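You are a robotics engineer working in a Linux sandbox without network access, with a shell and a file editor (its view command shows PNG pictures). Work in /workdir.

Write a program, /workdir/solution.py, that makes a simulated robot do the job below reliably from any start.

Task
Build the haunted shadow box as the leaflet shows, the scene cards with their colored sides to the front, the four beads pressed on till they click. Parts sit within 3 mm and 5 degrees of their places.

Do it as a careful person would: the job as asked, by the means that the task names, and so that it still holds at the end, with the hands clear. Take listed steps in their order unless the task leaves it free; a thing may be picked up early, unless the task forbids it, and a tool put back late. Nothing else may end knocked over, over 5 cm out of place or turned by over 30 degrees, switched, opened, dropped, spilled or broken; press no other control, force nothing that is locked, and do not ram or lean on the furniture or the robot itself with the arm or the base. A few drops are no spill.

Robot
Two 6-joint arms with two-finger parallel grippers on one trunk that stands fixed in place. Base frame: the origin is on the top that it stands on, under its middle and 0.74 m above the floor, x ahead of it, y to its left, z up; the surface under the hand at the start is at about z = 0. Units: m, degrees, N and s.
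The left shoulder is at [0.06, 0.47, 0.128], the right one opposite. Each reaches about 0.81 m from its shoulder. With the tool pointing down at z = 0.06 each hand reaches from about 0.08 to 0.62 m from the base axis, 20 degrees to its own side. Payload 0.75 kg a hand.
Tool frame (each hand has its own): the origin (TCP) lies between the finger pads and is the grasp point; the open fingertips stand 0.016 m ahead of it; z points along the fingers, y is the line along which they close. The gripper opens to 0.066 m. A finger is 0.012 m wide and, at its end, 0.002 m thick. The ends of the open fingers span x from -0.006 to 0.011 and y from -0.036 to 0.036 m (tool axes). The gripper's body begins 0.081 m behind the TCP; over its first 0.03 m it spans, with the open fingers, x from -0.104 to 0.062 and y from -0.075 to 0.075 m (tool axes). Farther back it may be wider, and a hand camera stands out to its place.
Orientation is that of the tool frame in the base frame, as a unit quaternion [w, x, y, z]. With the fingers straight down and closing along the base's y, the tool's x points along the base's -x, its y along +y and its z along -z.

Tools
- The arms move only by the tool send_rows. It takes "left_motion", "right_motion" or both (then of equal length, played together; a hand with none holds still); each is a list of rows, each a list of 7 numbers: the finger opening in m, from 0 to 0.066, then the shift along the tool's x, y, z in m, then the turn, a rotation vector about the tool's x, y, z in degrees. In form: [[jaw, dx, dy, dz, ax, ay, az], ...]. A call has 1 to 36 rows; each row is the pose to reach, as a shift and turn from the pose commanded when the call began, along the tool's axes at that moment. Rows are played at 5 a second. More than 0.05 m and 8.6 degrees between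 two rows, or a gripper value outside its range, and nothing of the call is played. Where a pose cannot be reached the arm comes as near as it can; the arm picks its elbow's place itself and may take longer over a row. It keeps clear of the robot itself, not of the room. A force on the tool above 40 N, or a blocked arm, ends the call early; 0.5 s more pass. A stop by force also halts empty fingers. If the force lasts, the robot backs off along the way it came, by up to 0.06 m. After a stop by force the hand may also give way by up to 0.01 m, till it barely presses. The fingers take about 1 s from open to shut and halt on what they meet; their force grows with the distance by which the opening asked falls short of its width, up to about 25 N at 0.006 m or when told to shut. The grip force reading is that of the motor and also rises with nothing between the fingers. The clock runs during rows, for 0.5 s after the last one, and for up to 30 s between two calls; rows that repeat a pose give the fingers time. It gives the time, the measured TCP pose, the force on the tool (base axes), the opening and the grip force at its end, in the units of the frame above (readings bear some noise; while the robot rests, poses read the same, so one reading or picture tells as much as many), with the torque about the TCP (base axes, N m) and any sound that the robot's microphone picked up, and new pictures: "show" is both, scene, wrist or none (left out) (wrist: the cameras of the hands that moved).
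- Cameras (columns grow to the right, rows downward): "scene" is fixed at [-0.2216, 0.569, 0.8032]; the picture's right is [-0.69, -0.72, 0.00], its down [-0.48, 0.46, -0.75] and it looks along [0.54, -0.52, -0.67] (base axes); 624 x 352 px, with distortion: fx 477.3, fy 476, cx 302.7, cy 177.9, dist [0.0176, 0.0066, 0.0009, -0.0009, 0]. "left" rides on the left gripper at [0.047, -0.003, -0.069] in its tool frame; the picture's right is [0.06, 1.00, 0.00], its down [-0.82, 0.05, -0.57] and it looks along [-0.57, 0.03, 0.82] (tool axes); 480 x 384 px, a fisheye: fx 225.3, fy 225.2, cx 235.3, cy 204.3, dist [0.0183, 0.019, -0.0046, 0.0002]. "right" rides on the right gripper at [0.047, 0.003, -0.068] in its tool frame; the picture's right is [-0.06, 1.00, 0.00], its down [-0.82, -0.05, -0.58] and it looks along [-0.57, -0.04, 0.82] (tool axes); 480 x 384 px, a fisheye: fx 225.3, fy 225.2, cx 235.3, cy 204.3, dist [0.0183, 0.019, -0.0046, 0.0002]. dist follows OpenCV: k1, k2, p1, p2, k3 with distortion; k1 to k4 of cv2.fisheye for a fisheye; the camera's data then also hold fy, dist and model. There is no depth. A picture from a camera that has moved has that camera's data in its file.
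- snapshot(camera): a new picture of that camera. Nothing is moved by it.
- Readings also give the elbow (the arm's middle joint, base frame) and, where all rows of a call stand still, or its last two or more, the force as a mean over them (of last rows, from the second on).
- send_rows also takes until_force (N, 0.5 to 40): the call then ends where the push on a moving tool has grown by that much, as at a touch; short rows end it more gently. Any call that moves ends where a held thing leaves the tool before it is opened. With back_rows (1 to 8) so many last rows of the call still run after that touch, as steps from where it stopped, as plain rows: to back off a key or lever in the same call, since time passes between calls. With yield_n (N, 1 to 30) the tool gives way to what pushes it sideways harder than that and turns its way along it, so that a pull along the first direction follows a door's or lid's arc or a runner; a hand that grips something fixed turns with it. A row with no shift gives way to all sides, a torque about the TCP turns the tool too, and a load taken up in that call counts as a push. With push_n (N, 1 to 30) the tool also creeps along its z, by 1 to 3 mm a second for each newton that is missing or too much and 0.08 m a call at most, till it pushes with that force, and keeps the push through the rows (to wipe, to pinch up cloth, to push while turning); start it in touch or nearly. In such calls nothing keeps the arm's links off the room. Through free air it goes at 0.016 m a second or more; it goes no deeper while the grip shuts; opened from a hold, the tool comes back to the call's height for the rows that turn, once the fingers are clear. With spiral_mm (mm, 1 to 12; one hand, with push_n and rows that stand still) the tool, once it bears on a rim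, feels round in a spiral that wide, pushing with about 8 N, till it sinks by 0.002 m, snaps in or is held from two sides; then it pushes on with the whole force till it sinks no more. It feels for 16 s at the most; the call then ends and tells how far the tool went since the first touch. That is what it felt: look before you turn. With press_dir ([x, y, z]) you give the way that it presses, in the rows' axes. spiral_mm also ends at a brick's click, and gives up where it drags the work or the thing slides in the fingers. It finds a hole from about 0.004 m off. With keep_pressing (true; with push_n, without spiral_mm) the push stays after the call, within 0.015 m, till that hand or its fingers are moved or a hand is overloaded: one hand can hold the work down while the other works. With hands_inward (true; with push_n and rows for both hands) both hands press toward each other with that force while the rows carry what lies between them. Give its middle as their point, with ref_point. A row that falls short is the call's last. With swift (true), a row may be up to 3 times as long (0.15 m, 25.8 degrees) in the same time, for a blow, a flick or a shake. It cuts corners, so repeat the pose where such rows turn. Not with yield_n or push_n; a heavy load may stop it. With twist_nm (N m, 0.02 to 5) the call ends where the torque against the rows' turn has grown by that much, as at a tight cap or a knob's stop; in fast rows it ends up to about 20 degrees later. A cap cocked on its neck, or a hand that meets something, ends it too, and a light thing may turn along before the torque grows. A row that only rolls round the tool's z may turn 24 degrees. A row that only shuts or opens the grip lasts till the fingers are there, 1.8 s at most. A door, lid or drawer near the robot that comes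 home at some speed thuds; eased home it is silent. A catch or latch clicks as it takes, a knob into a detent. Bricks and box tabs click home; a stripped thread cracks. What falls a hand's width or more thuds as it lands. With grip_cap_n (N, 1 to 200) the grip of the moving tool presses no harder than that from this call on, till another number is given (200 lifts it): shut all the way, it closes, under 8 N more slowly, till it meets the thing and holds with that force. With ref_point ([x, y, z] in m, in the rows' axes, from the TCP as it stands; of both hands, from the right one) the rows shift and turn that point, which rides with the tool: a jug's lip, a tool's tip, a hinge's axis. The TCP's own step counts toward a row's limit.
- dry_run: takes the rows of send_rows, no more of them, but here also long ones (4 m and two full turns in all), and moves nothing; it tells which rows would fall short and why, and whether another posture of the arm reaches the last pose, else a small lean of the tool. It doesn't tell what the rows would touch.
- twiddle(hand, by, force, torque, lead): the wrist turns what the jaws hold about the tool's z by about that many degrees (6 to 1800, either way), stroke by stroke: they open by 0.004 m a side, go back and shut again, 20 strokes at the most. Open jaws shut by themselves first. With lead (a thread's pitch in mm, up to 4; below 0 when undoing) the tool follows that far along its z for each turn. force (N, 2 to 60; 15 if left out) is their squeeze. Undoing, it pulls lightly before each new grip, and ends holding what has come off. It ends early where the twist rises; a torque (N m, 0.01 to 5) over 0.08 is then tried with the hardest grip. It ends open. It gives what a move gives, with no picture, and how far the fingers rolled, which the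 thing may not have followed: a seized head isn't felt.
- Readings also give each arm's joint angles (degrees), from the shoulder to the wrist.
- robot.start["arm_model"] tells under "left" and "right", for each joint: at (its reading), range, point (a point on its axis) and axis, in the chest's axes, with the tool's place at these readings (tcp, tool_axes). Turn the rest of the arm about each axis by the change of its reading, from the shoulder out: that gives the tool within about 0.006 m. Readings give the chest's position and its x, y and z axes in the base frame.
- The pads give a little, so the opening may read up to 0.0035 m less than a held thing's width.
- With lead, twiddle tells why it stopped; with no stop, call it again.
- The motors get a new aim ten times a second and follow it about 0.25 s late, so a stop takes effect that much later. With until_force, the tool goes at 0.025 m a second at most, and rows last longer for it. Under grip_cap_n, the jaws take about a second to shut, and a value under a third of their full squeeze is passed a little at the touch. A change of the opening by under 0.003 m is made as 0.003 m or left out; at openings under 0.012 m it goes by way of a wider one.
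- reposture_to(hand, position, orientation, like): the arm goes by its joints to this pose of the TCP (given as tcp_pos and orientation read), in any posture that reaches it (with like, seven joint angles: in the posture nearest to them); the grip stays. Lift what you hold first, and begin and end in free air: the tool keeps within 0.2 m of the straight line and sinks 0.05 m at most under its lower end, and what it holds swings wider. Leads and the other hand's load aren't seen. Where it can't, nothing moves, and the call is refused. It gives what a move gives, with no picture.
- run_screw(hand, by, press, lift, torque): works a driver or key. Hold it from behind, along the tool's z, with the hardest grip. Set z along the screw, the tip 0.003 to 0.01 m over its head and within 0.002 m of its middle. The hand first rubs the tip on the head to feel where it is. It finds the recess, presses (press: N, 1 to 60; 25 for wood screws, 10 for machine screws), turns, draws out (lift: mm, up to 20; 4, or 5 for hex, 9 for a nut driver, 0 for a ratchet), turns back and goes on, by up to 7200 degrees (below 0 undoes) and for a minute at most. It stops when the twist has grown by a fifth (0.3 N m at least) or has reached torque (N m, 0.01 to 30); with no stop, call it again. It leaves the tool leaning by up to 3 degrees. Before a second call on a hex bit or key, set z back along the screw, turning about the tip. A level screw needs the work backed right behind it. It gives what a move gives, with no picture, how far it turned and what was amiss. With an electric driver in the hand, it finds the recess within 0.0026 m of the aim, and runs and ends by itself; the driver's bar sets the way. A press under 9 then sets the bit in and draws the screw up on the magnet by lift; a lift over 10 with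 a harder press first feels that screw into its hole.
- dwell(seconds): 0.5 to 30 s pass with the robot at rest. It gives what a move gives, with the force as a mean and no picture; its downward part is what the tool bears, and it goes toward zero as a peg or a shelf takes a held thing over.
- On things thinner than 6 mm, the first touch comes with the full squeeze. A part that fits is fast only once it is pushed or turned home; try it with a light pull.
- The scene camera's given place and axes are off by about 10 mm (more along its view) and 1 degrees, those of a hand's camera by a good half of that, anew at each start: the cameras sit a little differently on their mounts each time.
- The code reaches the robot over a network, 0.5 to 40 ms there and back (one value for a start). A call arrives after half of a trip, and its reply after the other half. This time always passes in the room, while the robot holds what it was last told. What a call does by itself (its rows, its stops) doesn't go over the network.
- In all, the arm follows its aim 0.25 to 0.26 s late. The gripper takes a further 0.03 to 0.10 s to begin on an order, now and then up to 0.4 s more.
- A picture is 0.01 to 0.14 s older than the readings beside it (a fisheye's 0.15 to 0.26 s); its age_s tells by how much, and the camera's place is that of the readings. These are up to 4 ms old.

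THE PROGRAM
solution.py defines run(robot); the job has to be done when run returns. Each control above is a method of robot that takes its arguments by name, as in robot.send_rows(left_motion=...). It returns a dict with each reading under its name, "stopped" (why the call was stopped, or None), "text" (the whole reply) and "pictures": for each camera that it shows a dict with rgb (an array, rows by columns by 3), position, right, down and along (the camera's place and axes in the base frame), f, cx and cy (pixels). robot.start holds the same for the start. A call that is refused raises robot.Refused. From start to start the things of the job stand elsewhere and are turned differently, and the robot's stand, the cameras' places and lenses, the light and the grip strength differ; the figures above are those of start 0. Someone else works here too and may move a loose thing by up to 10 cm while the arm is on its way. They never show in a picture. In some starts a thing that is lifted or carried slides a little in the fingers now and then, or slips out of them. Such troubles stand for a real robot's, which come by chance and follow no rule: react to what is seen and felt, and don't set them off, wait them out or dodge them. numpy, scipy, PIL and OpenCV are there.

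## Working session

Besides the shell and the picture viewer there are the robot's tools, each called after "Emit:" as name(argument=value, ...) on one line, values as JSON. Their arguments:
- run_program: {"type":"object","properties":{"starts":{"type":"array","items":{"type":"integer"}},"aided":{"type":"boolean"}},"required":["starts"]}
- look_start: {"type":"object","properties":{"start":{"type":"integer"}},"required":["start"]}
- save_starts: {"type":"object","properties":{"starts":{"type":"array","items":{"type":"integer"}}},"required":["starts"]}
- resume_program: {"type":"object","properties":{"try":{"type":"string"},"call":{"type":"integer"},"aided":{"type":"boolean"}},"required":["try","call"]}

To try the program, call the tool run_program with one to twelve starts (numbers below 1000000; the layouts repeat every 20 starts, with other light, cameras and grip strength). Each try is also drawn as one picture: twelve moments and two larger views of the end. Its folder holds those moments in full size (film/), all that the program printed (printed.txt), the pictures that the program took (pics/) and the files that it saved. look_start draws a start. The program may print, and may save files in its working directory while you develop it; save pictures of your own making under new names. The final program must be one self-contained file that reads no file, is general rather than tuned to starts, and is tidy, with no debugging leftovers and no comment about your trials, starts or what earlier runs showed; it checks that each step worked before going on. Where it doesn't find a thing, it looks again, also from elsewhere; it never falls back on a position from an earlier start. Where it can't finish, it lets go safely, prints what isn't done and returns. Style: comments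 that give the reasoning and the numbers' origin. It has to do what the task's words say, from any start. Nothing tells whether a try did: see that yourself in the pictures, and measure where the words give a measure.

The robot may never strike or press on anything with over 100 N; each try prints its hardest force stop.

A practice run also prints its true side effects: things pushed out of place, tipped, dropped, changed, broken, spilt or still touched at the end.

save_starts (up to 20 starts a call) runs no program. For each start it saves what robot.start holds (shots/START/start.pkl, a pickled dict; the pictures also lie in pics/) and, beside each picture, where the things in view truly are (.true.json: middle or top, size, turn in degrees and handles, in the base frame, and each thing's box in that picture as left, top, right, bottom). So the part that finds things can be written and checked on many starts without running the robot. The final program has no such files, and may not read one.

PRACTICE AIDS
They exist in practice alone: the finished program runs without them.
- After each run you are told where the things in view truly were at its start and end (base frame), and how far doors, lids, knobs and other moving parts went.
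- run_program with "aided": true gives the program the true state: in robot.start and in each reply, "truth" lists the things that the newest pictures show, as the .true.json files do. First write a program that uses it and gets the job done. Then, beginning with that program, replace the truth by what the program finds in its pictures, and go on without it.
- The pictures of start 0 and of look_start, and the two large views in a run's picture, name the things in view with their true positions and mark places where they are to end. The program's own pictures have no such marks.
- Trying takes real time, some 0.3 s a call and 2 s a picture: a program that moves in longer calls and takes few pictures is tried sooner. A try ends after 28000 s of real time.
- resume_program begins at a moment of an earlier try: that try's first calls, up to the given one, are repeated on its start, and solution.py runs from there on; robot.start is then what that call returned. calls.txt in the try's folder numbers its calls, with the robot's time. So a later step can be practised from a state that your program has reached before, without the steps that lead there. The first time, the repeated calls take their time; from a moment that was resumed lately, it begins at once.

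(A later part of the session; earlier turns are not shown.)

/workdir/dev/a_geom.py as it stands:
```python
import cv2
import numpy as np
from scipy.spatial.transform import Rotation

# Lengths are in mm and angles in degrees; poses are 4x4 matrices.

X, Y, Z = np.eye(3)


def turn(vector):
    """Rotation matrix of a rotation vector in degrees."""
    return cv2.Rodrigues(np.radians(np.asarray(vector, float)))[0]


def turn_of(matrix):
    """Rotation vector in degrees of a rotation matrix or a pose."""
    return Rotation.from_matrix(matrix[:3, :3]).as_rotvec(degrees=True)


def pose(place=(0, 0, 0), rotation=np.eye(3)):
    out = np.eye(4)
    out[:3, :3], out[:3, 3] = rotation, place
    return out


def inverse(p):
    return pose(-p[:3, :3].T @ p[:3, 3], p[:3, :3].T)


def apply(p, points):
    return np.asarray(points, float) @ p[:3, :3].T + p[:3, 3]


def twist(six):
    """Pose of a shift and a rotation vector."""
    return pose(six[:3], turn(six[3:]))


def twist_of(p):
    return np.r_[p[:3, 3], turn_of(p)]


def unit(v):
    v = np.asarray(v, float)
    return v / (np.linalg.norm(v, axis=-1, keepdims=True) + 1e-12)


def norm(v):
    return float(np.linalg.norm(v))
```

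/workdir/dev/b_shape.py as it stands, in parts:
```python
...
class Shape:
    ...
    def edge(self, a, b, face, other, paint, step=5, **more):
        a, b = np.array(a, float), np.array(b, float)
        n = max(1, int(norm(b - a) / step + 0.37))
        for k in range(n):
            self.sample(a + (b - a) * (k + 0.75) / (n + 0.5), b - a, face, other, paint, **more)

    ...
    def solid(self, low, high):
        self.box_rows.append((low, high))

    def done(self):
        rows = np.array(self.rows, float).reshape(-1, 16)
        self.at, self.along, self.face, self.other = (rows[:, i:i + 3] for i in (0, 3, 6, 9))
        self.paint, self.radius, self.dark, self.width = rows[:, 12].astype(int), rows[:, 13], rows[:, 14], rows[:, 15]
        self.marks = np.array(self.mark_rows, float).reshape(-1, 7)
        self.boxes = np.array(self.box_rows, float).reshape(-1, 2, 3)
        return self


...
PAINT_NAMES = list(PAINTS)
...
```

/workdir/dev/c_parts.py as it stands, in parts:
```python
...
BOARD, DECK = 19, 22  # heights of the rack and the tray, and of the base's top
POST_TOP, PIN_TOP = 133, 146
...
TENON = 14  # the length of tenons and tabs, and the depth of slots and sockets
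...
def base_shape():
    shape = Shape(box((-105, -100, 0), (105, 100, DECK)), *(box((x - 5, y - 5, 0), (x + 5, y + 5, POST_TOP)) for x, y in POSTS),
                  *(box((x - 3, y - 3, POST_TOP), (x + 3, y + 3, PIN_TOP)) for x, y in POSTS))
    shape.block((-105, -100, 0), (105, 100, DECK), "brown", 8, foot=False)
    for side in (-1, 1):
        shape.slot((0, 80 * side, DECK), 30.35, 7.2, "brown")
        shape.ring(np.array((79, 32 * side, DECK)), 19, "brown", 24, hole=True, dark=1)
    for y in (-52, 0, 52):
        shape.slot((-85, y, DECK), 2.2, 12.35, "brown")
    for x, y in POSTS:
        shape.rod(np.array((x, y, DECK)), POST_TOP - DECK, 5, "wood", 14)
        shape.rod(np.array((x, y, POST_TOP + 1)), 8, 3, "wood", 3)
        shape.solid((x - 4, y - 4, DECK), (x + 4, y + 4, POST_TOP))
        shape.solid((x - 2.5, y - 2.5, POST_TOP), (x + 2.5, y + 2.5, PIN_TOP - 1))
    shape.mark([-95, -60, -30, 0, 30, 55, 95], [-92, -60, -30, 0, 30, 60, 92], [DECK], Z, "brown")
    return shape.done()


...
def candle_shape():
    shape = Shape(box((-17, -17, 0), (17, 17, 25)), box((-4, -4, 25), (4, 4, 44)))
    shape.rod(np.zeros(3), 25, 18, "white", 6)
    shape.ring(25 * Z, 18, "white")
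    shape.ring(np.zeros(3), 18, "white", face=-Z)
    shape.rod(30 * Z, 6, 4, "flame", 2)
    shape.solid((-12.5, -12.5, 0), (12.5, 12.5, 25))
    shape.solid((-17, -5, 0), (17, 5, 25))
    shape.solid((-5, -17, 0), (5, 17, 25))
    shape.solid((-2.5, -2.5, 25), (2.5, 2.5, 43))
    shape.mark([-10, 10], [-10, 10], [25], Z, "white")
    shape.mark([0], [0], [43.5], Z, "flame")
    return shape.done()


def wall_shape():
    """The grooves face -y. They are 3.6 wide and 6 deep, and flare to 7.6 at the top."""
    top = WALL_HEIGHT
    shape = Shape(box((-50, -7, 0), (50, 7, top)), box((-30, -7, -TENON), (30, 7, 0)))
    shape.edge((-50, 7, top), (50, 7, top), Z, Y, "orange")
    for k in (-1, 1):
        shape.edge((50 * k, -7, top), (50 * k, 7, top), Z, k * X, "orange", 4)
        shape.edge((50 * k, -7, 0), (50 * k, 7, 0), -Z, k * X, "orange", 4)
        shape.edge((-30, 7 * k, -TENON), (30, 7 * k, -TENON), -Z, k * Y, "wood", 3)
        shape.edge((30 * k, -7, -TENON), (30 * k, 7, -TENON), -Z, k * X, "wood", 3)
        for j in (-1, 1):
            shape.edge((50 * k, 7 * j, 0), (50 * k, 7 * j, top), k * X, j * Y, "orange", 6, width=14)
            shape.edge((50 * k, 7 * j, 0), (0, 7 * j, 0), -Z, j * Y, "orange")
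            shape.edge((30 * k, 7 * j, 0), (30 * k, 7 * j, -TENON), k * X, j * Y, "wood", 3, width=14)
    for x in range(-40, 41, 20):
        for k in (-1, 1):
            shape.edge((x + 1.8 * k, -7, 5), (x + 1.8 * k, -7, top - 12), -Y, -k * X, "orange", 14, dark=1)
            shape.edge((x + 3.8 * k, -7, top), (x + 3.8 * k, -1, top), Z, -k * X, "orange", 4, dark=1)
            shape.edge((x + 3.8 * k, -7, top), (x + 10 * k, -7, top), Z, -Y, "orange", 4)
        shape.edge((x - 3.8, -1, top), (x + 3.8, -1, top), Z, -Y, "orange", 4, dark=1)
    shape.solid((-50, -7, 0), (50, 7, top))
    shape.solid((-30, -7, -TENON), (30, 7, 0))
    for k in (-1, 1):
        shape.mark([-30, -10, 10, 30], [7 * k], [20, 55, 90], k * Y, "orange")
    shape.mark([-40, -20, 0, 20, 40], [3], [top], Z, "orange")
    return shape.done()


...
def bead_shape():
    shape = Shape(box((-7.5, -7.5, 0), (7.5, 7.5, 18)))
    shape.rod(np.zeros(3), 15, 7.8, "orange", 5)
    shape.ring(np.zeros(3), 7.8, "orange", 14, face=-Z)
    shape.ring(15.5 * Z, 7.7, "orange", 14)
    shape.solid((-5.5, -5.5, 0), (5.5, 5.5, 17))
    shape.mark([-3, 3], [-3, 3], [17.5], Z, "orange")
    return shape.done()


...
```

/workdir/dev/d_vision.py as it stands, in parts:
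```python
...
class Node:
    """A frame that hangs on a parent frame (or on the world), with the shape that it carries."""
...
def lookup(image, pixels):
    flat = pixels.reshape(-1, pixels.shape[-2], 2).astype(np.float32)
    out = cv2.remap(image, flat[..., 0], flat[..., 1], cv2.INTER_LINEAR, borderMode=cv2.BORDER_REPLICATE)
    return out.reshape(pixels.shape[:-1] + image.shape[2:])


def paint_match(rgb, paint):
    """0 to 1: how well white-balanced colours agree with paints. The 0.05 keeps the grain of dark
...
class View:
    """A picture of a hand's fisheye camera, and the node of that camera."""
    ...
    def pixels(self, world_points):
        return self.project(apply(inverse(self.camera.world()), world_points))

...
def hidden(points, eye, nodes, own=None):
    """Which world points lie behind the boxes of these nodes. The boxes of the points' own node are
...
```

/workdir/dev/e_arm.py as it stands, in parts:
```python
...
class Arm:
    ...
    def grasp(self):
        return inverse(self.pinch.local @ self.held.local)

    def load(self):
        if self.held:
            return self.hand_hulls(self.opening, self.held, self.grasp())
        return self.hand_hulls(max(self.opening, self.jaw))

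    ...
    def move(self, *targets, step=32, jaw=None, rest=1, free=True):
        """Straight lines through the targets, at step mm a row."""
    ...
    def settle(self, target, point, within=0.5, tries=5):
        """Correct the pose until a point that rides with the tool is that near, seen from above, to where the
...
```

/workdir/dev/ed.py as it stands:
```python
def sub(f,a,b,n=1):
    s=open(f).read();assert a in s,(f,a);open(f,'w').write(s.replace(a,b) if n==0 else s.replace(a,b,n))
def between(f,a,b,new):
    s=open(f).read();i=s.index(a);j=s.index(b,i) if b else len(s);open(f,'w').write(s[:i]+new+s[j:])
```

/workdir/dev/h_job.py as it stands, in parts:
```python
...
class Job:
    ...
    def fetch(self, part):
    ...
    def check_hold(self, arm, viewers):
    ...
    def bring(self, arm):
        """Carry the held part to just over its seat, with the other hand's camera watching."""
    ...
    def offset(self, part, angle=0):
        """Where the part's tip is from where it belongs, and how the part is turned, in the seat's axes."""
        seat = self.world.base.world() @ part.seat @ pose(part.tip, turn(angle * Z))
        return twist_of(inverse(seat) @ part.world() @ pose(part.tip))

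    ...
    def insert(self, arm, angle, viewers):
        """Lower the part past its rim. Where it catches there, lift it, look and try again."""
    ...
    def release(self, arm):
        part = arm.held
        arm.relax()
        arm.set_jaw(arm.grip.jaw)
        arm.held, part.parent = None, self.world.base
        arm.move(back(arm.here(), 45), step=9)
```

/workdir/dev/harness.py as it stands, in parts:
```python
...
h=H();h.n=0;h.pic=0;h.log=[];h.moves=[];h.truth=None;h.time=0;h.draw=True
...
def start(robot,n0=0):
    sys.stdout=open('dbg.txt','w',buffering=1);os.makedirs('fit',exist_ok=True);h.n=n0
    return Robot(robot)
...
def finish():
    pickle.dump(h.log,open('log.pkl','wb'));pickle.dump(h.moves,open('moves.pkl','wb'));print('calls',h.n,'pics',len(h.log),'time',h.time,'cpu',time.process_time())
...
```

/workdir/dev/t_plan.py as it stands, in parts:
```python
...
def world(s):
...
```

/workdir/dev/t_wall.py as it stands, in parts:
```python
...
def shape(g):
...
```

Emit:
resume_program(try="013_start3", call=87)

```text
start 3: the program ran to its end; ended at 648 s after 296 calls; force stops 0; side effects: shadow wall0 is still touched; picture: runs/015_start3/film.png
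truly, at the start (base frame, m): shadow box base middle [0.292, -0.031, 0.073], turned -82.0 degrees; grooved wall middle [0.261, 0.33, 0.067], turned -90.0 degrees; grooved wall middle [0.385, 0.33, 0.067], turned -90.0 degrees; white scene card middle [0.371, 0.195, 0.059], turned -90.0 degrees; green scene card middle [0.231, 0.195, 0.059], turned -90.0 degrees; black scene card middle [0.415, 0.195, 0.059], turned -90.0 degrees; purple scene card middle [0.323, 0.195, 0.059], turned -90.0 degrees; blue scene card middle [0.277, 0.195, 0.059], turned -90.0 degrees; battery candle middle [0.336, -0.4, 0.041], turned -93.0 degrees; battery candle middle [0.404, -0.403, 0.041], turned -93.0 degrees; shadow box roof middle [0.369, -0.265, 0.032], turned -93.0 degrees; ghost figure middle [0.268, -0.322, 0.032], turned -93.0 degrees; pumpkin figure middle [0.274, -0.196, 0.03], turned -93.0 degrees; cat figure middle [0.271, -0.258, 0.034], turned -93.0 degrees; bat figure middle [0.265, -0.389, 0.027], turned -93.0 degrees; cap bead middle [0.223, -0.202, 0.028], turned 87.0 degrees
truly, at the end (base frame, m): shadow box base middle [0.291, -0.031, 0.073], turned -83.0 degrees; grooved wall middle [0.302, -0.11, 0.091], turned 98.0 degrees; grooved wall middle [0.385, 0.33, 0.067], turned -90.0 degrees; white scene card middle [0.371, 0.195, 0.059], turned -90.0 degrees; green scene card middle [0.231, 0.195, 0.059], turned -90.0 degrees; black scene card middle [0.415, 0.195, 0.059], turned -90.0 degrees; purple scene card middle [0.323, 0.195, 0.059], turned -90.0 degrees; blue scene card middle [0.277, 0.195, 0.059], turned -90.0 degrees; battery candle middle [0.365, 0.012, 0.03], turned 107.0 degrees; battery candle middle [0.373, -0.054, 0.03], turned -173.0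 degrees; shadow box roof middle [0.369, -0.265, 0.032], turned -93.0 degrees; ghost figure middle [0.268, -0.322, 0.032], turned -93.0 degrees; pumpkin figure middle [0.274, -0.196, 0.03], turned -93.0 degrees; cat figure middle [0.271, -0.258, 0.034], turned -93.0 degrees; bat figure middle [0.265, -0.389, 0.027], turned -93.0 degrees; cap bead middle [0.223, -0.202, 0.028], turned 87.0 degrees
```

```bash
cd /workdir; grep -v "^  \[\|^      " runs/015_start3/dbg.txt | cut -c1-330 | tail -150
```

```text
grip wall 12.9 14 33.4
grip wall 12.9 14 33.4
B trial 0 [1. 1. 0.] [0.02 0.72 0.  ] hover [-1.8  -0.26 17.68 -5.7   1.56 -0.01]
   touch [-0.77 -1.23 13.95 -5.87  1.33  0.21] [-0.8, 0.8, 3.1]
   slide [ 2.57  4.16 15.7  -6.25  1.74 -0.16] [1.7, 4.2, 0.6]
   sink [ 2.13  3.02 15.44 -6.44  2.08  0.01] [-0.3, -2.7, 6.3]
B trial 1 [-1. -1.  0.] [-0.57  0.72  0.  ] hover [ 1.54  3.11 17.01  5.89 -1.41  0.01]
   touch [ 0.6   0.81 13.08  5.65 -1.36  0.1 ] [0.8, 0.7, 1.1]
   slide [-1.73 -0.87 11.81  6.61 -1.67  0.19] [-4.1, -5.7, 1.7]
   sink [-2.48 -1.62 10.96  6.34 -1.66 -0.21] [-3.8, -4.4, 2.9]
   IN [-1.58 -0.93  8.8  -0.54  0.32  0.08] [2.5, 6.4, -1.6]
B trial 2 [ 1. -1.  0.] [-0.3  -0.12  0.  ] hover [-1.8   2.23 16.68  5.81  1.48 -0.07]
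   touch [-2.13  1.5  13.6   5.84  1.54  0.02] [-0.6, -2.2, 3.0]
   slide [-2.22  2.83 14.08  6.19  1.66 -1.17] [-0.1, -8.3, 2.3]
   sink [-2.66  3.21 14.15  6.31  1.85 -1.23] [1.2, -7.2, 6.5]
B trial 3 [-1.  1.  0.] [ 0.52 -0.15  0.  ] hover [ 1.91 -1.89 17.65 -5.62 -1.09  0.11]
   touch [ 2.71 -3.22 13.98 -6.02 -1.32  0.07] [-1.4, 0.2, 5.0]
   slide [-0.18  0.86 12.91 -6.23 -1.71  0.63] [-0.7, 5.4, -1.2]
   sink [-0.74  0.78 10.85 -6.55 -1.7  -0.09] [-2.2, 1.3, 2.3]
   IN [ 0.    0.91  6.19 -0.01  0.02  0.  ] [-0.5, -4.9, -1.3]
B trial 4 [1. 1. 0.] [ 0.08 -0.76  0.  ] hover [-1.76 -2.51 16.9  -5.94  1.78 -0.17]
   touch [-1.09 -3.51 14.29 -6.09  1.61  0.05] [-0.9, 1.0, 4.5]
   slide [ 2.46  3.23 15.2  -6.25  1.62 -0.2 ] [2.7, 4.5, 0.2]
   sink [ 1.33  2.27 15.37 -6.57  1.98 -0.11] [0.6, -1.3, 6.3]
B trial 5 [-1. -1.  0.] [0.41 0.06 0.  ] hover [ 1.27  2.01 17.01  6.08 -1.42  0.05]
   touch [ 1.02  1.78 12.64  5.7  -1.29 -0.29] [1.2, -0.9, 1.6]
   slide [-1.19 -0.2  11.16  6.76 -1.86 -0.14] [-4.7, -7.8, 2.1]
   sink [-1.28 -0.3  10.23  6.69 -1.96 -0.09] [-4.5, -2.2, 8.9]
   IN [-0.82 -0.25  7.87 -0.05  0.11 -0.03] [2.2, 5.8, -1.2]
B trial 6 [ 1. -1.  0.] [-0.27  0.46  0.  ] hover [-2.08  1.25 15.94  5.73  1.29 -0.27]
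   touch [-2.41  1.02 13.72  5.65  1.66 -0.07] [1.3, -1.4, 2.2]
   slide [-1.41  2.25 13.92  5.85  1.59 -1.23] [2.1, -8.0, 1.2]
   sink [-2.02  2.58 14.11  5.95  1.87 -1.27] [-0.5, -9.5, 7.2]
B trial 7 [-1.  1.  0.] [-0.31 -0.07  0.  ] hover [ 0.72 -1.45 17.98 -5.91 -1.26 -0.13]
   touch [ 1.6  -2.97 14.12 -6.23 -1.35 -0.1 ] [-0.6, 0.4, 3.6]
   slide [-0.24 -0.14 13.91 -6.21 -1.57  0.48] [-1.3, 3.6, -0.2]
   sink [-0.4  -0.01 11.16 -6.6  -1.83  0.48] [-4.1, -0.2, 5.4]
   IN [ 0.02  0.95  6.59 -0.11  0.   -0.23] [0.4, -4.5, -1.0]
B trial 8 [1. 1. 0.] [-0.59 -0.16  0.  ] hover [-1.94 -1.51 16.75 -6.03  1.35 -0.08]
   touch [-3.1  -3.54 14.33 -6.43  1.71  0.03] [1.0, -0.2, 2.5]
   slide [ 2.2   3.09 15.64 -6.72  1.64 -0.41] [3.1, 5.6, 0.0]
   sink [ 0.86  2.66 15.97 -6.78  2.05 -0.36] [-1.3, -3.3, 7.4]
B trial 9 [-1. -1.  0.] [-0.47 -0.38  0.  ] hover [ 1.53  2.   15.97  5.87 -1.68 -0.04]
   touch [ 1.    0.83 13.14  5.62 -1.55  0.09] [-0.2, 0.3, 2.1]
   slide [-1.72 -0.95 11.5   6.57 -1.72  0.06] [-4.0, -7.4, 2.3]
   sink [-2.35 -1.33 11.43  6.67 -1.69 -0.07] [-5.0, -9.9, 3.7]
   IN [-1.78 -0.77  7.82 -0.21  0.13 -0.06] [1.5, 5.2, -0.1]
B trial 10 [ 1. -1.  0.] [ 0.4  -0.35  0.  ] hover [-0.98  1.55 16.28  5.81  1.39  0.01]
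   touch [-2.08  1.47 14.83  5.69  1.66 -0.14] [-1.1, -1.0, 4.1]
   slide [-1.6   3.6  14.48  6.24  1.54 -1.71] [0.6, -8.6, 2.1]
   sink [-3.    3.55 14.9   6.4   2.16 -1.37] [0.4, -5.2, 9.0]
B trial 11 [-1.  1.  0.] [-0.02  0.77  0.  ] hover [ 1.95 -1.4  17.68 -6.2  -1.53 -0.06]
   touch [ 1.57 -1.98 14.38 -6.29 -1.52 -0.18] [-0.6, -0.5, 2.3]
   slide [ 0.02  1.71 13.96 -5.97 -1.5   1.04] [-1.9, 4.4, 0.7]
   sink [-0.42  0.97 12.61 -6.28 -1.47  0.58] [-5.4, -5.8, 5.7]
C trial 12 [0.74 0.36 0.  ] hover [ 0.49  0.29 18.07 -0.4  -0.42 -0.1 ]
   touch [ 0.23  0.81 10.9  -0.19 -0.07 -0.16] [0.1, -0.5, 1.3]
   IN [ 0.8   0.46  8.28 -0.21 -0.07 -0.32] [0.2, 0.6, 1.5]
C trial 13 [ 0.07 -0.36  0.  ] hover [-0.25 -0.83 18.91 -0.26  0.22 -0.  ]
   touch [ 0.1  -2.04 13.77 -0.45  0.1   0.15] [-1.8, 0.4, 4.4]
   circle 2 [-0.39 -0.13 13.86 -0.06  0.16 -0.19] [0.5, 0.6, -0.2]
   circle 3.5 [-0.19 -0.74 13.75 -0.1   0.07 -0.1 ] [1.1, -0.3, -0.9]
   out [-1.23 -2.22 14.02 -0.36  0.33  0.05] [-2.3, -1.4, 8.8]
C trial 14 [-0.54  0.75  0.  ] hover [-0.49  0.79 17.04 -0.08  0.05  0.05]
   touch [-0.44  0.62 12.43 -0.15  0.13 -0.17] [-2.1, 0.2, 3.3]
   out [-0.6   0.09 12.16 -0.18  0.23  0.06] [-4.5, -1.1, 7.5]
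C trial 15 [ 0.03 -0.61  0.  ] hover [ 0.33 -0.85 19.31 -0.24 -0.15  0.16]
   touch [-0.68 -1.51 13.75 -0.28  0.12  0.06] [0.1, -0.3, 3.5]
   circle 2 [-0.74 -2.49 13.79 -0.47  0.26 -0.02] [0.2, 0.8, -0.8]
   circle 3.5 [-0.47 -1.1  13.84 -0.18  0.12 -0.08] [-0.7, 1.7, -0.2]
   out [-1.92 -2.39 13.85 -0.36  0.55  0.03] [-1.4, -1.3, 7.8]
C trial 16 [0.2  0.44 0.  ] hover [ 0.17  0.15 15.   -0.04 -0.07  0.04]
   touch [ 0.18  0.28 12.01  0.07  0.02 -0.01] [-1.0, -0.9, 3.3]
   out [-0.26 -0.25 11.86 -0.15  0.24 -0.01] [-4.1, -4.4, 8.4]
C trial 17 [0.18 0.67 0.  ] hover [ 0.74 -0.12 17.82 -0.   -0.07  0.18]
   touch [ 0.55  0.82 12.01  0.04  0.04  0.15] [-0.1, -0.3, 2.3]
   IN [ 0.39  0.22  8.68  0.02 -0.07  0.27] [-0.7, 0.7, 1.0]
C trial 18 [-0.74  0.05  0.  ] hover [-0.62 -0.19 16.63 -0.02  0.02  0.06]
   touch [-0.55  0.32 12.61  0.    0.07 -0.13] [-2.5, -0.4, 4.8]
   circle 2 [-0.61  0.24 12.62 -0.16  0.12 -0.25] [-0.9, 0.0, -0.8]
   circle 3.5 [-0.17  0.59 12.49  0.17 -0.02 -0.03] [-0.3, -0.2, -0.4]
   IN [-0.59  0.86  8.51  0.02  0.13 -0.02] [-1.0, -0.8, 2.7]
C trial 19 [-0.07 -0.7   0.  ] hover [ 0.27 -0.79 17.78 -0.14 -0.2   0.01]
   touch [-0.86 -1.34 14.62 -0.06  0.02  0.06] [-0.8, 0.0, 3.9]
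   circle 2 [-1.22 -2.48 14.28 -0.28  0.26  0.05] [0.4, 2.2, -0.2]
   circle 3.5 [-0.75 -1.9  14.26 -0.11  0.19  0.06] [1.1, 0.9, -0.3]
   out [-2.02 -3.04 14.26 -0.39  0.55  0.35] [-2.4, -0.3, 8.2]
C trial 20 [0.23 0.56 0.  ] hover [-0.36  0.96 19.23  0.17 -0.14 -0.28]
   touch [-0.12  0.62 11.94 -0.09  0.07 -0.2 ] [-0.3, -0.4, 2.8]
   IN [-0.13  0.5   9.13  0.03  0.06  0.03] [-0.5, 0.0, 2.2]
C trial 21 [ 0.15 -0.38  0.  ] hover [ 0.59 -1.28 17.5  -0.05 -0.27  0.13]
   touch [ 0.19 -1.34 13.93 -0.04 -0.07  0.19] [-0.7, 0.2, 3.9]
   circle 2 [-1.04 -1.34 13.9  -0.22  0.22 -0.01] [0.3, 1.6, 0.4]
   circle 3.5 [-0.03 -1.96 13.94 -0.27 -0.02  0.12] [0.7, 0.2, -1.2]
   out [-1.48 -2.75 13.98 -0.55  0.5   0.19] [-0.1, -1.7, 6.7]
A trial 22 [0.54 0.02 0.  ] hover [ 0.12 -0.82 15.87 -0.25  0.03  0.13]
   spiral 17.3 [ 0.18  2.16 12.02 -0.28  0.78  0.02] [2.3, 0.4, 2.7] ["right joints allow a turn about the tool's z of: [60.0, -280.0]", 'the right tool went since the first touch: [-0.0011, -0.004, -0.0017]']
   up [ 1.79  2.49 11.85 -0.08  0.5   0.76]
A trial 23 [0.02 0.4  0.  ] hover [-0.39  0.61 16.08  0.13  0.13  0.02]
   spiral 17.7 [-3.09 -3.08 10.86  0.65  1.23  1.79] [-5.6, -7.8, 9.7] ["right joints allow a turn about the tool's z of: [60.0, -280.0]", 'the right tool went since the first touch: [-0.0011, 0.0023, -0.0028]']
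   up [-2.84 -3.06 11.25  0.85  0.73  2.28]
A trial 24 [-0.56  0.51  0.  ] hover [-0.67  1.2  17.09 -0.02  0.07 -0.13]
   spiral 17.7 [-6.31 -9.17 13.77 -1.16  1.35  0.48] [0.2, 1.6, 6.1] ["right joints allow a turn about the tool's z of: [60.0, -280.0]", 'the right tool went since the first touch: [0.0009, 0.0052, -0.0004]']
   up [-4.35 -6.82 13.72 -0.69  0.9   0.52]
A trial 25 [0.29 0.46 0.  ] hover [ 0.35  0.94 16.74  0.19 -0.18  0.18]
   spiral 17.9 [-3.02  0.02 12.69 -1.25  1.13  1.11] [-1.7, -2.6, 7.0] ["right joints allow a turn about the tool's z of: [60.0, -280.0]", 'the right tool went since the first touch: [0.0002, -0.0049, -0.0012]']
   up [-0.37  3.19 11.51 -0.95  0.23 -0.73]
A trial 26 [-0.49  0.48  0.  ] hover [-0.42  0.26 15.66 -0.13 -0.07 -0.02]
[334] send_rows: stopped in row 2 (right hand): it sank and bears again, or is held from two sides; the commanded pose is now the measured one | right joints allow a turn about the tool's z of: [60.0, -280.0] the right tool went since the first touch: [-0.0006, -0.002, -0.0134] stopped in row 2 (right hand): it sank and bears ag
   spiral 9.6 [-1.54  0.56 -0.04 -0.25  0.76 -0.4 ] [0.8, 0.8, 1.2] ["right joints allow a turn about the tool's z of: [60.0, -280.0]", 'the right tool went since the first touch: [-0.0006, -0.002, -0.0134]', 'stopped in row 2 (right hand): it sank and bears again, or is held from two sides; the commanded pose is now the measure
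   up [-0.24  1.51 11.47  0.37  0.58 -0.39]
A trial 27 [-0.49 -0.67  0.  ] hover [ 0.06 -1.14 16.77  0.03 -0.08  0.04]
   spiral 17.7 [-3.82 -6.33 13.08 -0.21  1.21  0.58] [-3.2, -6.4, 7.5] ["right joints allow a turn about the tool's z of: [60.0, -280.0]", 'the right tool went since the first touch: [0.0003, 0.0028, -0.0004]']
   up [-4.45 -7.34 13.59 -0.34  0.76  1.06]
A trial 28 [0.57 0.58 0.  ] hover [-0.02  1.15 16.89  0.02 -0.04 -0.17]
   spiral 17.7 [-2.64 -2.07 12.99 -0.32  0.81  0.4 ] [-3.7, -8.4, 8.7] ["right joints allow a turn about the tool's z of: [60.0, -280.0]", 'the right tool went since the first touch: [0.0002, -0.0002, -0.0006]']
   up [-1.12 -3.67 13.55 -0.06  0.26 -0.06]
A trial 29 [ 0.6  -0.04  0.  ] hover [ 1.72  0.16 15.45  0.28 -0.2   0.2 ]
   spiral 18.0 [-4.19 -8.45 12.76 -1.05  1.33  0.51] [-0.8, 2.8, 4.7] ["right joints allow a turn about the tool's z of: [60.0, -280.0]", 'the right tool went since the first touch: [0.0001, 0.0024, -0.0007]']
   up [-2.78 -6.64 13.   -0.81  0.73  0.52]
A trial 30 [-0.36 -0.79  0.  ] hover [-0.   -1.32 15.91 -0.06 -0.24  0.12]
   spiral 18.0 [-3.79 -3.02 12.51 -1.47  1.35  0.06] [0.2, 2.9, 4.1] ["right joints allow a turn about the tool's z of: [60.0, -280.0]", 'the right tool went since the first touch: [-0.0005, -0.0031, -0.0005]']
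   up [-2.58  0.83 12.58 -0.91  0.98  0.23]
A trial 31 [0.23 0.35 0.  ] hover [ 0.57  0.68 16.85 -0.11 -0.03 -0.23]
   spiral 18.0 [-2.53 -0.58 10.52 -0.39  1.26  0.34] [0.2, -1.3, 3.9] ["right joints allow a turn about the tool's z of: [60.0, -280.0]", 'the right tool went since the first touch: [-0.0008, -0.0018, -0.002]']
   up [ 0.82  0.66 10.64 -0.29  0.52  0.21]
calls 383 pics 39 time 648.5 cpu 10.292497457
```

```bash
cd /workdir; grep "fit pics" runs/015_start3/dbg.txt | sed -n 9,12p | cut -c1-200; ls runs/015_start3/fit | sed -n 19,24p; python3 - <<'E'
import cv2,numpy as np,glob
f=sorted(glob.glob('runs/015_start3/fit/*.jpg'))
ims=[cv2.imread(x) for x in f[21:23]]
cv2.imwrite('v/a.png',np.hstack(ims))
E
cd dev; python3 - <<'E'
import pickle,glob,numpy as np
np.set_printoptions(precision=3,suppress=True,linewidth=200)
M=[m for m in pickle.load(open('../runs/013_start1/moves.pkl','rb')) if m['hand']=='right']
q=np.array([m['q'] for m in M]);c=np.array([m['cmd'] for m in M]);way=np.array([m['way'] for m in M]);free=np.array([m['free'] for m in M])
print(len(M))
for j in range(6):
    steps=np.arange(.03,.4,.00002)
    P=np.abs(np.exp(2j*np.pi*q[:,j][None]/steps[:,None]).mean(1));k=P.argmax()
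    ok=free&(np.abs(way[:,j])==1);r=(q-c)[ok,j];A=np.c_[np.ones(ok.sum()),way[ok,j],np.sin(np.radians(q[ok,1])),way[ok,j]*np.sin(np.radians(q[ok,1]))];r=r-A@np.linalg.lstsq(A,r,rcond=None)[0]
    Q=np.abs((np.exp(2j*np.pi*c[ok,j][None]/steps[:,None])*r).mean(1))/r.std();k2=Q.argmax()
    print(j,'reading grid',steps[k].round(4),P[k].round(2),'| resid',r.std().round(3),'cmd grid',steps[k2].round(4),Q[k2].round(2))
E
```

```text
  [202] fit pics [15, 16] base:0.87/241 candle:1.00/48 candle:0.95/53 wall:0.94/195
  [217] fit pics [17, 18] base:0.81/218 candle:0.98/47 candle:0.98/55 wall:0.97/193
  [232] fit pics [19, 20] base:0.82/227 candle:0.96/46 candle:0.96/54 wall:0.95/188
  [249] fit pics [21, 22] base:0.83/227 candle:0.98/47 candle:0.95/53 wall:0.98/192
018_right.jpg
019_left.jpg
020_right.jpg
021_left.jpg
022_right.jpg
023_left.jpg
233
0 reading grid 0.1986 0.29 | resid 0.113 cmd grid 0.0478 0.37
1 reading grid 0.399 0.19 | resid 0.147 cmd grid 0.044 0.31
2 reading grid 0.0992 0.22 | resid 0.206 cmd grid 0.2435 0.31
3 reading grid 0.0424 0.22 | resid 0.206 cmd grid 0.3197 0.36
4 reading grid 0.0368 0.18 | resid 0.224 cmd grid 0.0517 0.23
5 reading grid 0.1689 0.23 | resid 0.19 cmd grid 0.1507 0.33
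```

View /workdir/v/a.png

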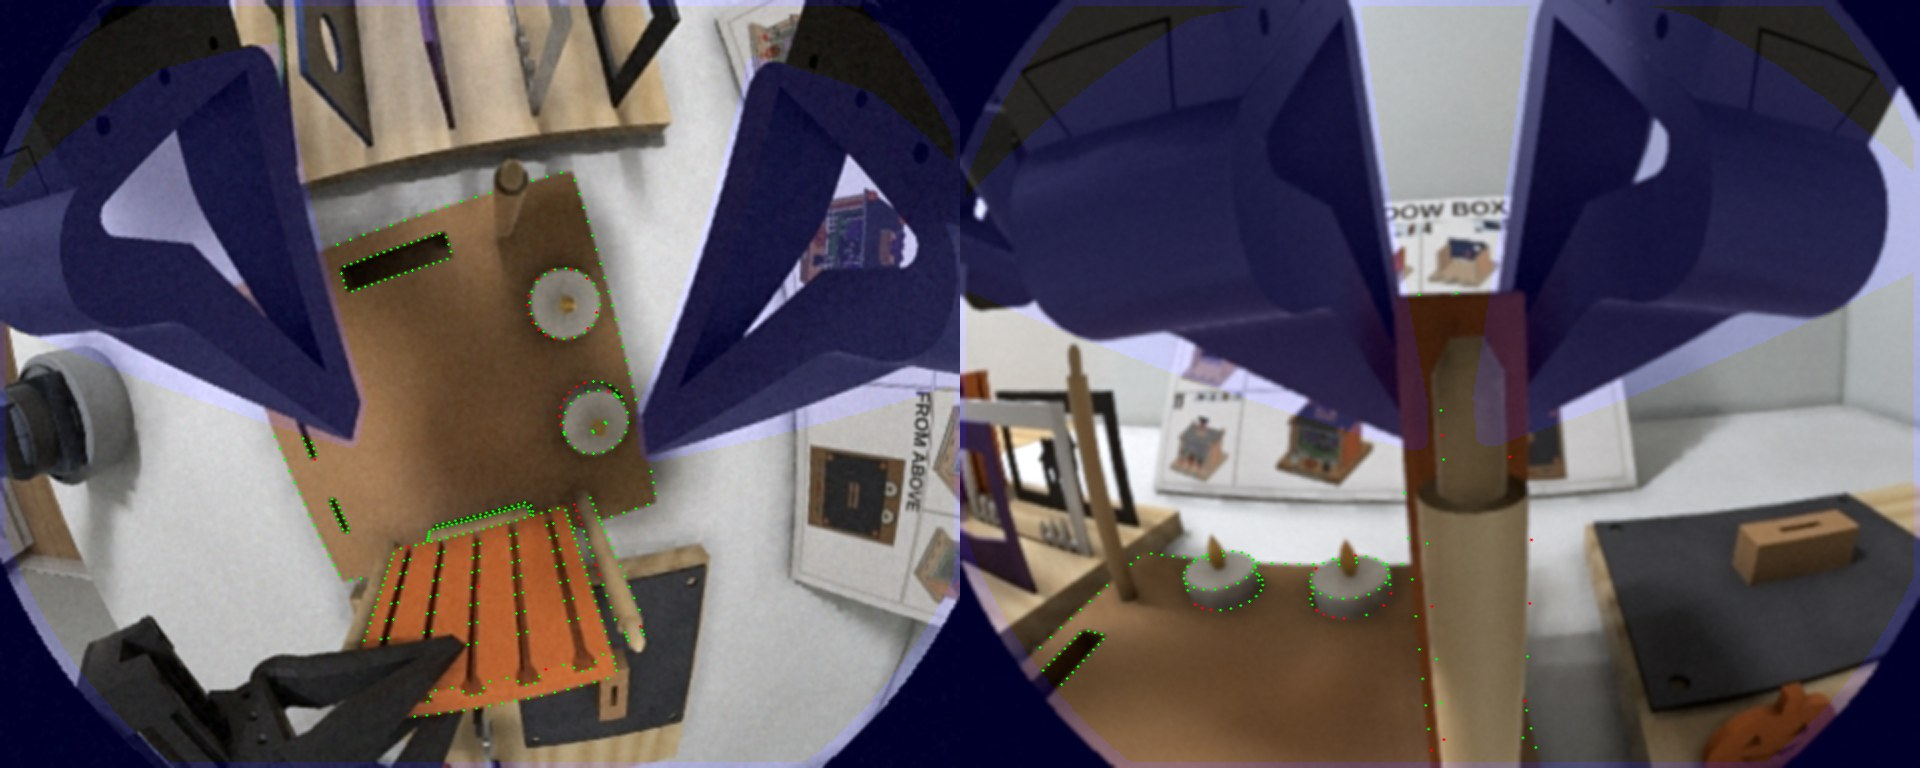

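```bash
cd /workdir/dev && python3 - <<'E'
from ed import *
sub('c_parts.py','''        shape.solid((x - 4, y - 4, DECK), (x + 4, y + 4, POST_TOP))
        shape.solid((x - 2.5, y - 2.5, POST_TOP), (x + 2.5, y + 2.5, PIN_TOP - 1))
''','''        shape.column((x, y, DECK), 5, POST_TOP - DECK)
        shape.solid((x - 2.3, y - 2.3, POST_TOP), (x + 2.3, y + 2.3, PIN_TOP - 1))
''')
sub('c_parts.py','''    shape.solid((-12.5, -12.5, 0), (12.5, 12.5, 25))
    shape.solid((-17, -5, 0), (17, 5, 25))
    shape.solid((-5, -17, 0), (5, 17, 25))
''','''    shape.column((0, 0, 0), 18, 25)
''')
sub('c_parts.py','''    shape.solid((-5.5, -5.5, 0), (5.5, 5.5, 17))
''','''    shape.column((0, 0, 0), 7.6, 16)
''')
sub('b_shape.py','''    def done(self):''','''    def column(self, foot, radius, height):
        """Boxes that fill an upright cylinder."""
        for x, y in radius * np.array([(0.94, 0.33), (0.7, 0.7), (0.33, 0.94)]):
            self.solid(np.add(foot, (-x, -y, 0)), np.add(foot, (x, y, height)))

    def done(self):''')
E
cd ..; cat > solution.py <<'E'
import sys; sys.path.insert(0,'/workdir/dev')
import harness,traceback,pickle,os
from h_job import *
RESUME='/workdir/runs/013_start3/cp_2.pkl';PARTS=[2];TRIALS=12
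def run(robot):
    robot=harness.start(robot)
    try: job(robot)
    except Exception: traceback.print_exc(file=sys.stdout)
    harness.finish()
def job(robot):
  J=Job(robot);w=J.world
  harness.load(w,RESUME)
  for part in [w.parts[k] for k in PARTS]:
    arm=J.fetch(part);angle,viewers=J.bring(arm)
    rng=np.random.default_rng(1)
    F=lambda:arm.reply[arm.name+'_ft_force']
    depth=lambda:part.depth-J.offset(part,angle)[2]
    for trial in range(TRIALS):
        tip=apply(inverse(arm.grasp()),part.tip)
        bias=np.r_[rng.uniform(-.8,.8,2),0]*(trial%2)
        print('trial',trial,bias)
        for k in range(8):
            s=bias+.45*k**.5*turn(137.5*k*Z)@Y
            aim=lambda z,t=(0,0,0):J.aim(arm,angle,(part.depth+z)*Z+s,t)
            arm.move(aim(2.5),step=3,free=False)
            arm.settle(aim(2.5),tip,within=.4,tries=3);h=J.offset(part,angle)
            arm.move(aim(-4),step=2,free=False);print('   tap',s[:2],'hover',h[[0,1,2,5]],'->',J.offset(part,angle),F())
            if 1<depth()<3.2:
                arm.move(aim(-4.5,(1.5,0,.7)),aim(-5,(-1.5,0,-.7)),aim(-5.5,(0,0,0)),step=3,free=False);print('      wiggle'[2:],J.offset(part,angle),F())
            if depth()>=3.2:
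                arm.move(aim(-7),step=2,free=False);print('   IN' if depth()>5 else '   stuck',k,J.offset(part,angle),F())
                if depth()>5: break
        if trial==TRIALS-1: break
        arm.move(aim(5),step=4,free=False)
        if trial%2: J.check_hold(arm,viewers)
    arm.move(J.aim(arm,angle,(part.drop-1)*Z),step=5,free=False);print('down',J.offset(part,angle))
    J.release(arm);part.local=part.seat.copy()
E
```

```text
(no output)
```

Emit:
resume_program(try="013_start3", call=87)

```text
start 3: the program ran to its end; ended at 334 s after 172 calls; force stops 0; side effects: none; picture: runs/016_start3/film.png
truly, at the start (base frame, m): shadow box base middle [0.292, -0.031, 0.073], turned -82.0 degrees; grooved wall middle [0.261, 0.33, 0.067], turned -90.0 degrees; grooved wall middle [0.385, 0.33, 0.067], turned -90.0 degrees; white scene card middle [0.371, 0.195, 0.059], turned -90.0 degrees; green scene card middle [0.231, 0.195, 0.059], turned -90.0 degrees; black scene card middle [0.415, 0.195, 0.059], turned -90.0 degrees; purple scene card middle [0.323, 0.195, 0.059], turned -90.0 degrees; blue scene card middle [0.277, 0.195, 0.059], turned -90.0 degrees; battery candle middle [0.336, -0.4, 0.041], turned -93.0 degrees; battery candle middle [0.404, -0.403, 0.041], turned -93.0 degrees; shadow box roof middle [0.369, -0.265, 0.032], turned -93.0 degrees; ghost figure middle [0.268, -0.322, 0.032], turned -93.0 degrees; pumpkin figure middle [0.274, -0.196, 0.03], turned -93.0 degrees; cat figure middle [0.271, -0.258, 0.034], turned -93.0 degrees; bat figure middle [0.265, -0.389, 0.027], turned -93.0 degrees; cap bead middle [0.223, -0.202, 0.028], turned 87.0 degrees
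truly, at the end (base frame, m): shadow box base middle [0.292, -0.032, 0.073], turned -82.0 degrees; grooved wall middle [0.303, -0.111, 0.07], turned 98.0 degrees; grooved wall middle [0.385, 0.33, 0.067], turned -90.0 degrees; white scene card middle [0.371, 0.195, 0.059], turned -90.0 degrees; green scene card middle [0.231, 0.195, 0.059], turned -90.0 degrees; black scene card middle [0.415, 0.195, 0.059], turned -90.0 degrees; purple scene card middle [0.323, 0.195, 0.059], turned -90.0 degrees; blue scene card middle [0.277, 0.195, 0.059], turned -90.0 degrees; battery candle middle [0.365, 0.011, 0.03], turned 107.0 degrees; battery candle middle [0.373, -0.054, 0.03], turned -173.0 degrees; shadow box roof middle [0.369, -0.265, 0.032], turned -93.0 degrees; ghost figure middle [0.268, -0.322, 0.032], turned -93.0 degrees; pumpkin figure middle [0.274, -0.196, 0.03], turned -93.0 degrees; cat figure middle [0.271, -0.258, 0.034], turned -93.0 degrees; bat figure middle [0.265, -0.389, 0.027], turned -93.0 degrees; cap bead middle [0.223, -0.202, 0.028], turned 87.0 degrees
```

```bash
cd /workdir; grep -v "^  \[\|^      " runs/016_start3/dbg.txt | cut -c1-230 | tail -100
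```

```text
grip wall 12.9 14 33.4
grip wall 12.9 14 33.1
trial 0 [0. 0. 0.]
   tap [0. 0.] hover [-0.31 -0.15 16.78 -0.28] -> [-1.2  -1.78 13.91 -0.42  0.27 -0.11] [-2.1, 0.0, 7.3]
   tap [-0.3  -0.33] hover [-0.17 -0.02 16.55 -0.14] -> [-0.01  0.    9.8   0.02 -0.12 -0.05] [1.2, 0.6, 1.5]
   IN 1 [-0.18  0.02  7.7   0.09 -0.09  0.08] [0.4, -0.8, 1.8]
trial 1 [-0.57  0.72  0.  ]
   tap [-0.57  0.72] hover [-0.48  0.89 17.25  0.24] -> [-0.14  0.27 10.13 -0.01 -0.02  0.2 ] [0.5, 1.3, 0.9]
   IN 0 [ 0.07 -0.05  7.1  -0.12 -0.13  0.28] [-1.0, 0.2, 1.2]
trial 2 [-0. -0.  0.]
   tap [0. 0.] hover [-0.3  -1.42 15.29  0.25] -> [-1.46 -1.79 13.96 -0.38  0.1   0.11] [0.0, -0.5, 6.5]
   tap [-0.3  -0.33] hover [-0.06  0.46 16.71 -0.21] -> [-0.26  0.68  9.76  0.02 -0.2  -0.21] [0.0, 0.2, 1.6]
   IN 1 [-0.52  0.67  6.76  0.09 -0.12 -0.31] [-0.1, 0.3, 1.9]
trial 3 [ 0.52 -0.15  0.  ]
   tap [ 0.52 -0.15] hover [ 0.26  0.62 16.74 -0.28] -> [ 0.09  0.23  9.89  0.22 -0.06  0.04] [0.7, 0.5, 2.5]
   IN 0 [ 0.37  0.9   5.78  0.19  0.   -0.22] [1.0, 1.7, 0.2]
trial 4 [ 0. -0.  0.]
   tap [0. 0.] hover [ 0.11  0.24 15.82 -0.21] -> [-0.99 -1.58 13.88 -0.22  0.3   0.08] [-1.0, -1.1, 7.0]
   tap [-0.3  -0.33] hover [-0.36 -1.55 15.64  0.06] -> [-1.12 -2.8  13.8  -0.42  0.31  0.25] [-1.4, -1.0, 6.8]
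   tap [0.63 0.06] hover [ 0.92 -0.25 15.59  0.06] -> [-0.89 -1.11 13.81 -0.14  0.43  0.29] [-0.3, 0.6, 7.5]
   tap [-0.62  0.47] hover [-1.44  0.29 16.68 -0.09] -> [ 0.01  0.71  9.61 -0.01  0.07 -0.02] [0.1, 1.1, 2.0]
   IN 3 [-0.2   0.65  6.48  0.15  0.    0.08] [-0.3, 0.4, 2.1]
trial 5 [0.41 0.06 0.  ]
   tap [0.41 0.06] hover [ 0.67 -0.19 15.49  0.09] -> [-0.39 -0.95 13.88 -0.14  0.29  0.3 ] [-1.3, -1.1, 7.0]
   tap [ 0.1  -0.27] hover [ 0.81 -0.26 15.69  0.05] -> [0.01 0.36 9.3  0.03 0.04 0.07] [-0.4, -0.3, 1.7]
   IN 1 [-0.3   0.8   6.48 -0.03  0.03 -0.29] [1.2, 0.6, 1.2]
trial 6 [-0.  0.  0.]
   tap [0. 0.] hover [-0.16  0.05 16.71 -0.14] -> [-0.09  0.6   9.69  0.09 -0.19 -0.07] [0.5, -0.2, 1.4]
   IN 0 [-0.09  0.55  6.57  0.16 -0.2  -0.03] [0.1, -0.4, 2.2]
trial 7 [-0.31 -0.07  0.  ]
   tap [-0.31 -0.07] hover [-1.13  0.01 16.99 -0.04] -> [-1.92 -1.31 13.73 -0.44  0.38 -0.1 ] [-1.4, 0.1, 7.8]
   tap [-0.62 -0.41] hover [-0.73 -0.24 15.34 -0.22] -> [-1.9  -1.5  13.92 -0.21  0.33  0.05] [-2.0, 0.0, 6.5]
   tap [ 0.32 -0.02] hover [ 1.13  2.01 14.89 -0.03] -> [-0.11  0.44 10.74  0.11  0.07  0.13] [-0.6, 0.9, 2.1]
   IN 2 [-0.3   0.19  7.11  0.13 -0.01 -0.12] [-0.2, 0.1, 2.2]
trial 8 [-0. -0.  0.]
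   tap [0. 0.] hover [-0.12 -1.23 14.97  0.15] -> [ 0.09 -2.54 13.64 -0.36  0.29  0.43] [-1.8, -0.5, 6.9]
   tap [-0.3  -0.33] hover [ 0.62 -0.13 15.44  0.16] -> [-1.49 -2.44 13.78 -0.33  0.48  0.57] [-1.6, 0.1, 7.3]
   tap [0.63 0.06] hover [ 0.46  0.19 15.06 -0.14] -> [-0.04  0.5   9.96  0.07  0.14 -0.02] [1.4, 0.8, 2.1]
   IN 2 [ 0.01  0.6   6.84  0.17  0.11 -0.04] [1.3, 0.1, 1.9]
trial 9 [-0.47 -0.38  0.  ]
   tap [-0.47 -0.38] hover [-0.67 -0.68 16.01 -0.07] -> [-1.12 -2.05 13.55 -0.38  0.37  0.08] [-1.4, -1.6, 6.7]
   tap [-0.78 -0.71] hover [-0.45 -0.9  15.17  0.06] -> [-1.6  -1.51 13.56 -0.27  0.43  0.18] [-2.7, -2.9, 7.0]
   tap [ 0.16 -0.32] hover [-0.14  0.49 15.86 -0.08] -> [-0.74  0.84  9.26  0.07  0.15 -0.25] [-0.4, -0.1, 2.9]
   IN 2 [-0.24  0.61  6.93  0.08  0.04 -0.17] [0.6, -0.3, 2.5]
trial 10 [ 0. -0.  0.]
   tap [0. 0.] hover [-0.35 -0.11 15.37 -0.33] -> [-0.51  0.42 12.37  0.13  0.04 -0.09] [-1.4, -2.0, 5.1]
    wiggle [-0.08  0.97  7.34  0.13 -0.03  0.06] [-0.3, -4.6, -0.3]
   IN 0 [-0.26  0.33  6.03  0.3  -0.06  0.07] [0.3, -6.0, -0.6]
trial 11 [-0.02  0.77  0.  ]
   tap [-0.02  0.77] hover [-0.35  0.75 16.8  -0.14] -> [-0.52  0.18 12.35 -0.22  0.39 -0.04] [-2.1, -1.8, 6.6]
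    wiggle [-0.08  0.82  7.86  0.15  0.06 -0.07] [-0.4, -4.2, -0.9]
   IN 0 [-0.24  0.41  7.57  0.12  0.12  0.15] [0.5, 5.0, -0.7]
down [-0.41  0.31  0.44  0.02  0.07  0.09]
calls 259 pics 17 time 333.7 cpu 6.963022767
```

```bash
cd /workdir/dev
python3 - <<'E'
from ed import *
sub('c_parts.py','''        shape.edge((-30, 7 * k, -TENON), (30, 7 * k, -TENON), -Z, k * Y, "wood", 3)
        shape.edge((30 * k, -7, -TENON), (30 * k, 7, -TENON), -Z, k * X, "wood", 3)
''','''        shape.edge((-29.4, 6.4 * k, -TENON), (29.4, 6.4 * k, -TENON), -Z, k * Y, "wood", 3)
        shape.edge((29.4 * k, -6.4, -TENON), (29.4 * k, 6.4, -TENON), -Z, k * X, "wood", 3)
''')
sub('c_parts.py','(30 * k, 7 * j, -TENON), k * X','(30 * k, 7 * j, 2 - TENON), k * X')
sub('c_parts.py','''    shape.solid((-30, -7, -TENON), (30, 7, 0))
''','''    shape.solid((-29.4, -6.4, -TENON), (29.4, 6.4, 0))
''')
sub('c_parts.py','''and flare to 7.6 at the top."""''','''and flare to 7.6 at the top. The tenon's end tapers."""''')
E
cat > t_paint.py <<'E'
from t_plan import *
import collections
np.set_printoptions(precision=2)
w=world(0);D=collections.defaultdict(list)
for n in w.scene: n.parent=None
for run in ['013_start1','013_start2','013_start3','013_start4','013_start6','013_start7']:
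    L=pickle.load(open(f'../runs/{run}/log.pkl','rb'))
    for p in L[::2]+L[1::4]:
        if 'poses' not in p: continue
        for n,(name,P) in zip(w.scene,p['poses']): n.local=P
        v=View(p,Node('c',p['cam']));eye=p['cam'][:3,3]
        for n in w.boards+w.parts:
            m=n.shape.marks;at=apply(n.local,m[:,:3]);nor=m[:,3:6]@n.local[:3,:3].T
            ok=((unit(eye-at)*nor).sum(1)>.35)&(np.linalg.norm(eye-at,axis=1)<300)&~hidden(at,eye,w.scene,n)
            px=v.pixels(at);ok&=lookup(v.open,px[None])[0]>.99
            if ok.sum():
                c=lookup(v.rgb,px[None])[0][ok];l=np.log(np.maximum(c,0)+.05)
                for a,b,k,f,s in zip(l,c,m[ok,6],m[ok,3:6],paint_match(c,m[ok,6].astype(int))): D[n.name,PAINT_NAMES[int(k)],tuple(f.astype(int).tolist())].append((a[0]-a[1],a[2]-a[1],b.mean(),s))
for k in sorted(D):
    d=np.array(D[k]);print(k,len(d),'r',np.percentile(d[:,0],[10,50,90]),'b',np.percentile(d[:,1],[10,50,90]),'l',np.percentile(d[:,2],[5,50,95]),'match',d[:,3].mean().round(2))
E
python3 t_paint.py
```

```text
('base', 'brown', (0, 0, 0)) 3840 r [0.23 0.25 0.29] b [-0.38 -0.33 -0.29] l [0.15 0.39 0.69] match 0.73
('bat', 'purple', (0, 0, 0)) 20 r [0.32 0.33 0.34] b [0.11 0.29 0.37] l [0.15 0.19 0.22] match 0.77
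('bead', 'orange', (0, 0, 0)) 201 r [0.39 0.53 0.59] b [-0.64 -0.5  -0.26] l [0.41 0.56 0.77] match 0.72
('black card', 'black', (0, 0, 0)) 770 r [-0.02  0.02  0.08] b [-0.07  0.    0.05] l [0.05 0.14 0.38] match 0.86
('blue card', 'blue', (0, 0, 0)) 1056 r [-0.24 -0.16  0.21] b [0.3  0.41 0.48] l [0.08 0.3  0.57] match 0.64
('candle', 'flame', (0, 0, 0)) 242 r [0.07 0.14 0.21] b [-0.54 -0.3  -0.11] l [0.41 0.66 0.89] match 0.36
('candle', 'white', (0, 0, 0)) 884 r [0.   0.02 0.05] b [-0.08 -0.04 -0.01] l [0.46 0.75 1.11] match 0.87
('cat', 'black', (0, 0, 0)) 66 r [0.03 0.07 0.12] b [-0.19 -0.1  -0.02] l [0.07 0.11 0.15] match 0.63
('ghost', 'white', (0, 0, 0)) 47 r [0.06 0.08 0.09] b [-0.16 -0.13 -0.09] l [0.32 0.45 0.55] match 0.44
('green card', 'green', (0, 0, 0)) 526 r [-0.32 -0.26 -0.11] b [-0.61 -0.48 -0.34] l [0.1  0.32 0.62] match 0.82
('pumpkin', 'orange', (0, 0, 0)) 112 r [0.55 0.58 0.6 ] b [-0.61 -0.55 -0.5 ] l [0.18 0.23 0.29] match 0.89
('purple card', 'purple', (0, 0, 0)) 932 r [0.15 0.24 0.34] b [0.23 0.41 0.5 ] l [0.08 0.28 0.57] match 0.85
('rack', 'wood', (0, 0, 0)) 465 r [0.09 0.13 0.17] b [-0.3  -0.22 -0.15] l [0.28 0.69 0.91] match 0.7
('roof', 'brown', (0, 0, 0)) 228 r [0.22 0.23 0.25] b [-0.35 -0.31 -0.27] l [0.35 0.6  0.66] match 0.63
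('roof', 'slate', (0, 0, 0)) 691 r [-0.02 -0.    0.01] b [0.01 0.05 0.07] l [0.15 0.28 0.33] match 0.96
('tray', 'wood', (0, 0, 0)) 162 r [0.12 0.14 0.18] b [-0.31 -0.26 -0.22] l [0.38 0.64 0.83] match 0.85
('wall', 'orange', (0, 0, 0)) 1323 r [0.53 0.6  0.66] b [-0.73 -0.6  -0.47] l [0.08 0.26 0.62] match 0.86
('white card', 'white', (0, 0, 0)) 553 r [-0.01  0.03  0.11] b [-0.18 -0.04 -0.01] l [0.21 0.57 0.78] match 0.72
```

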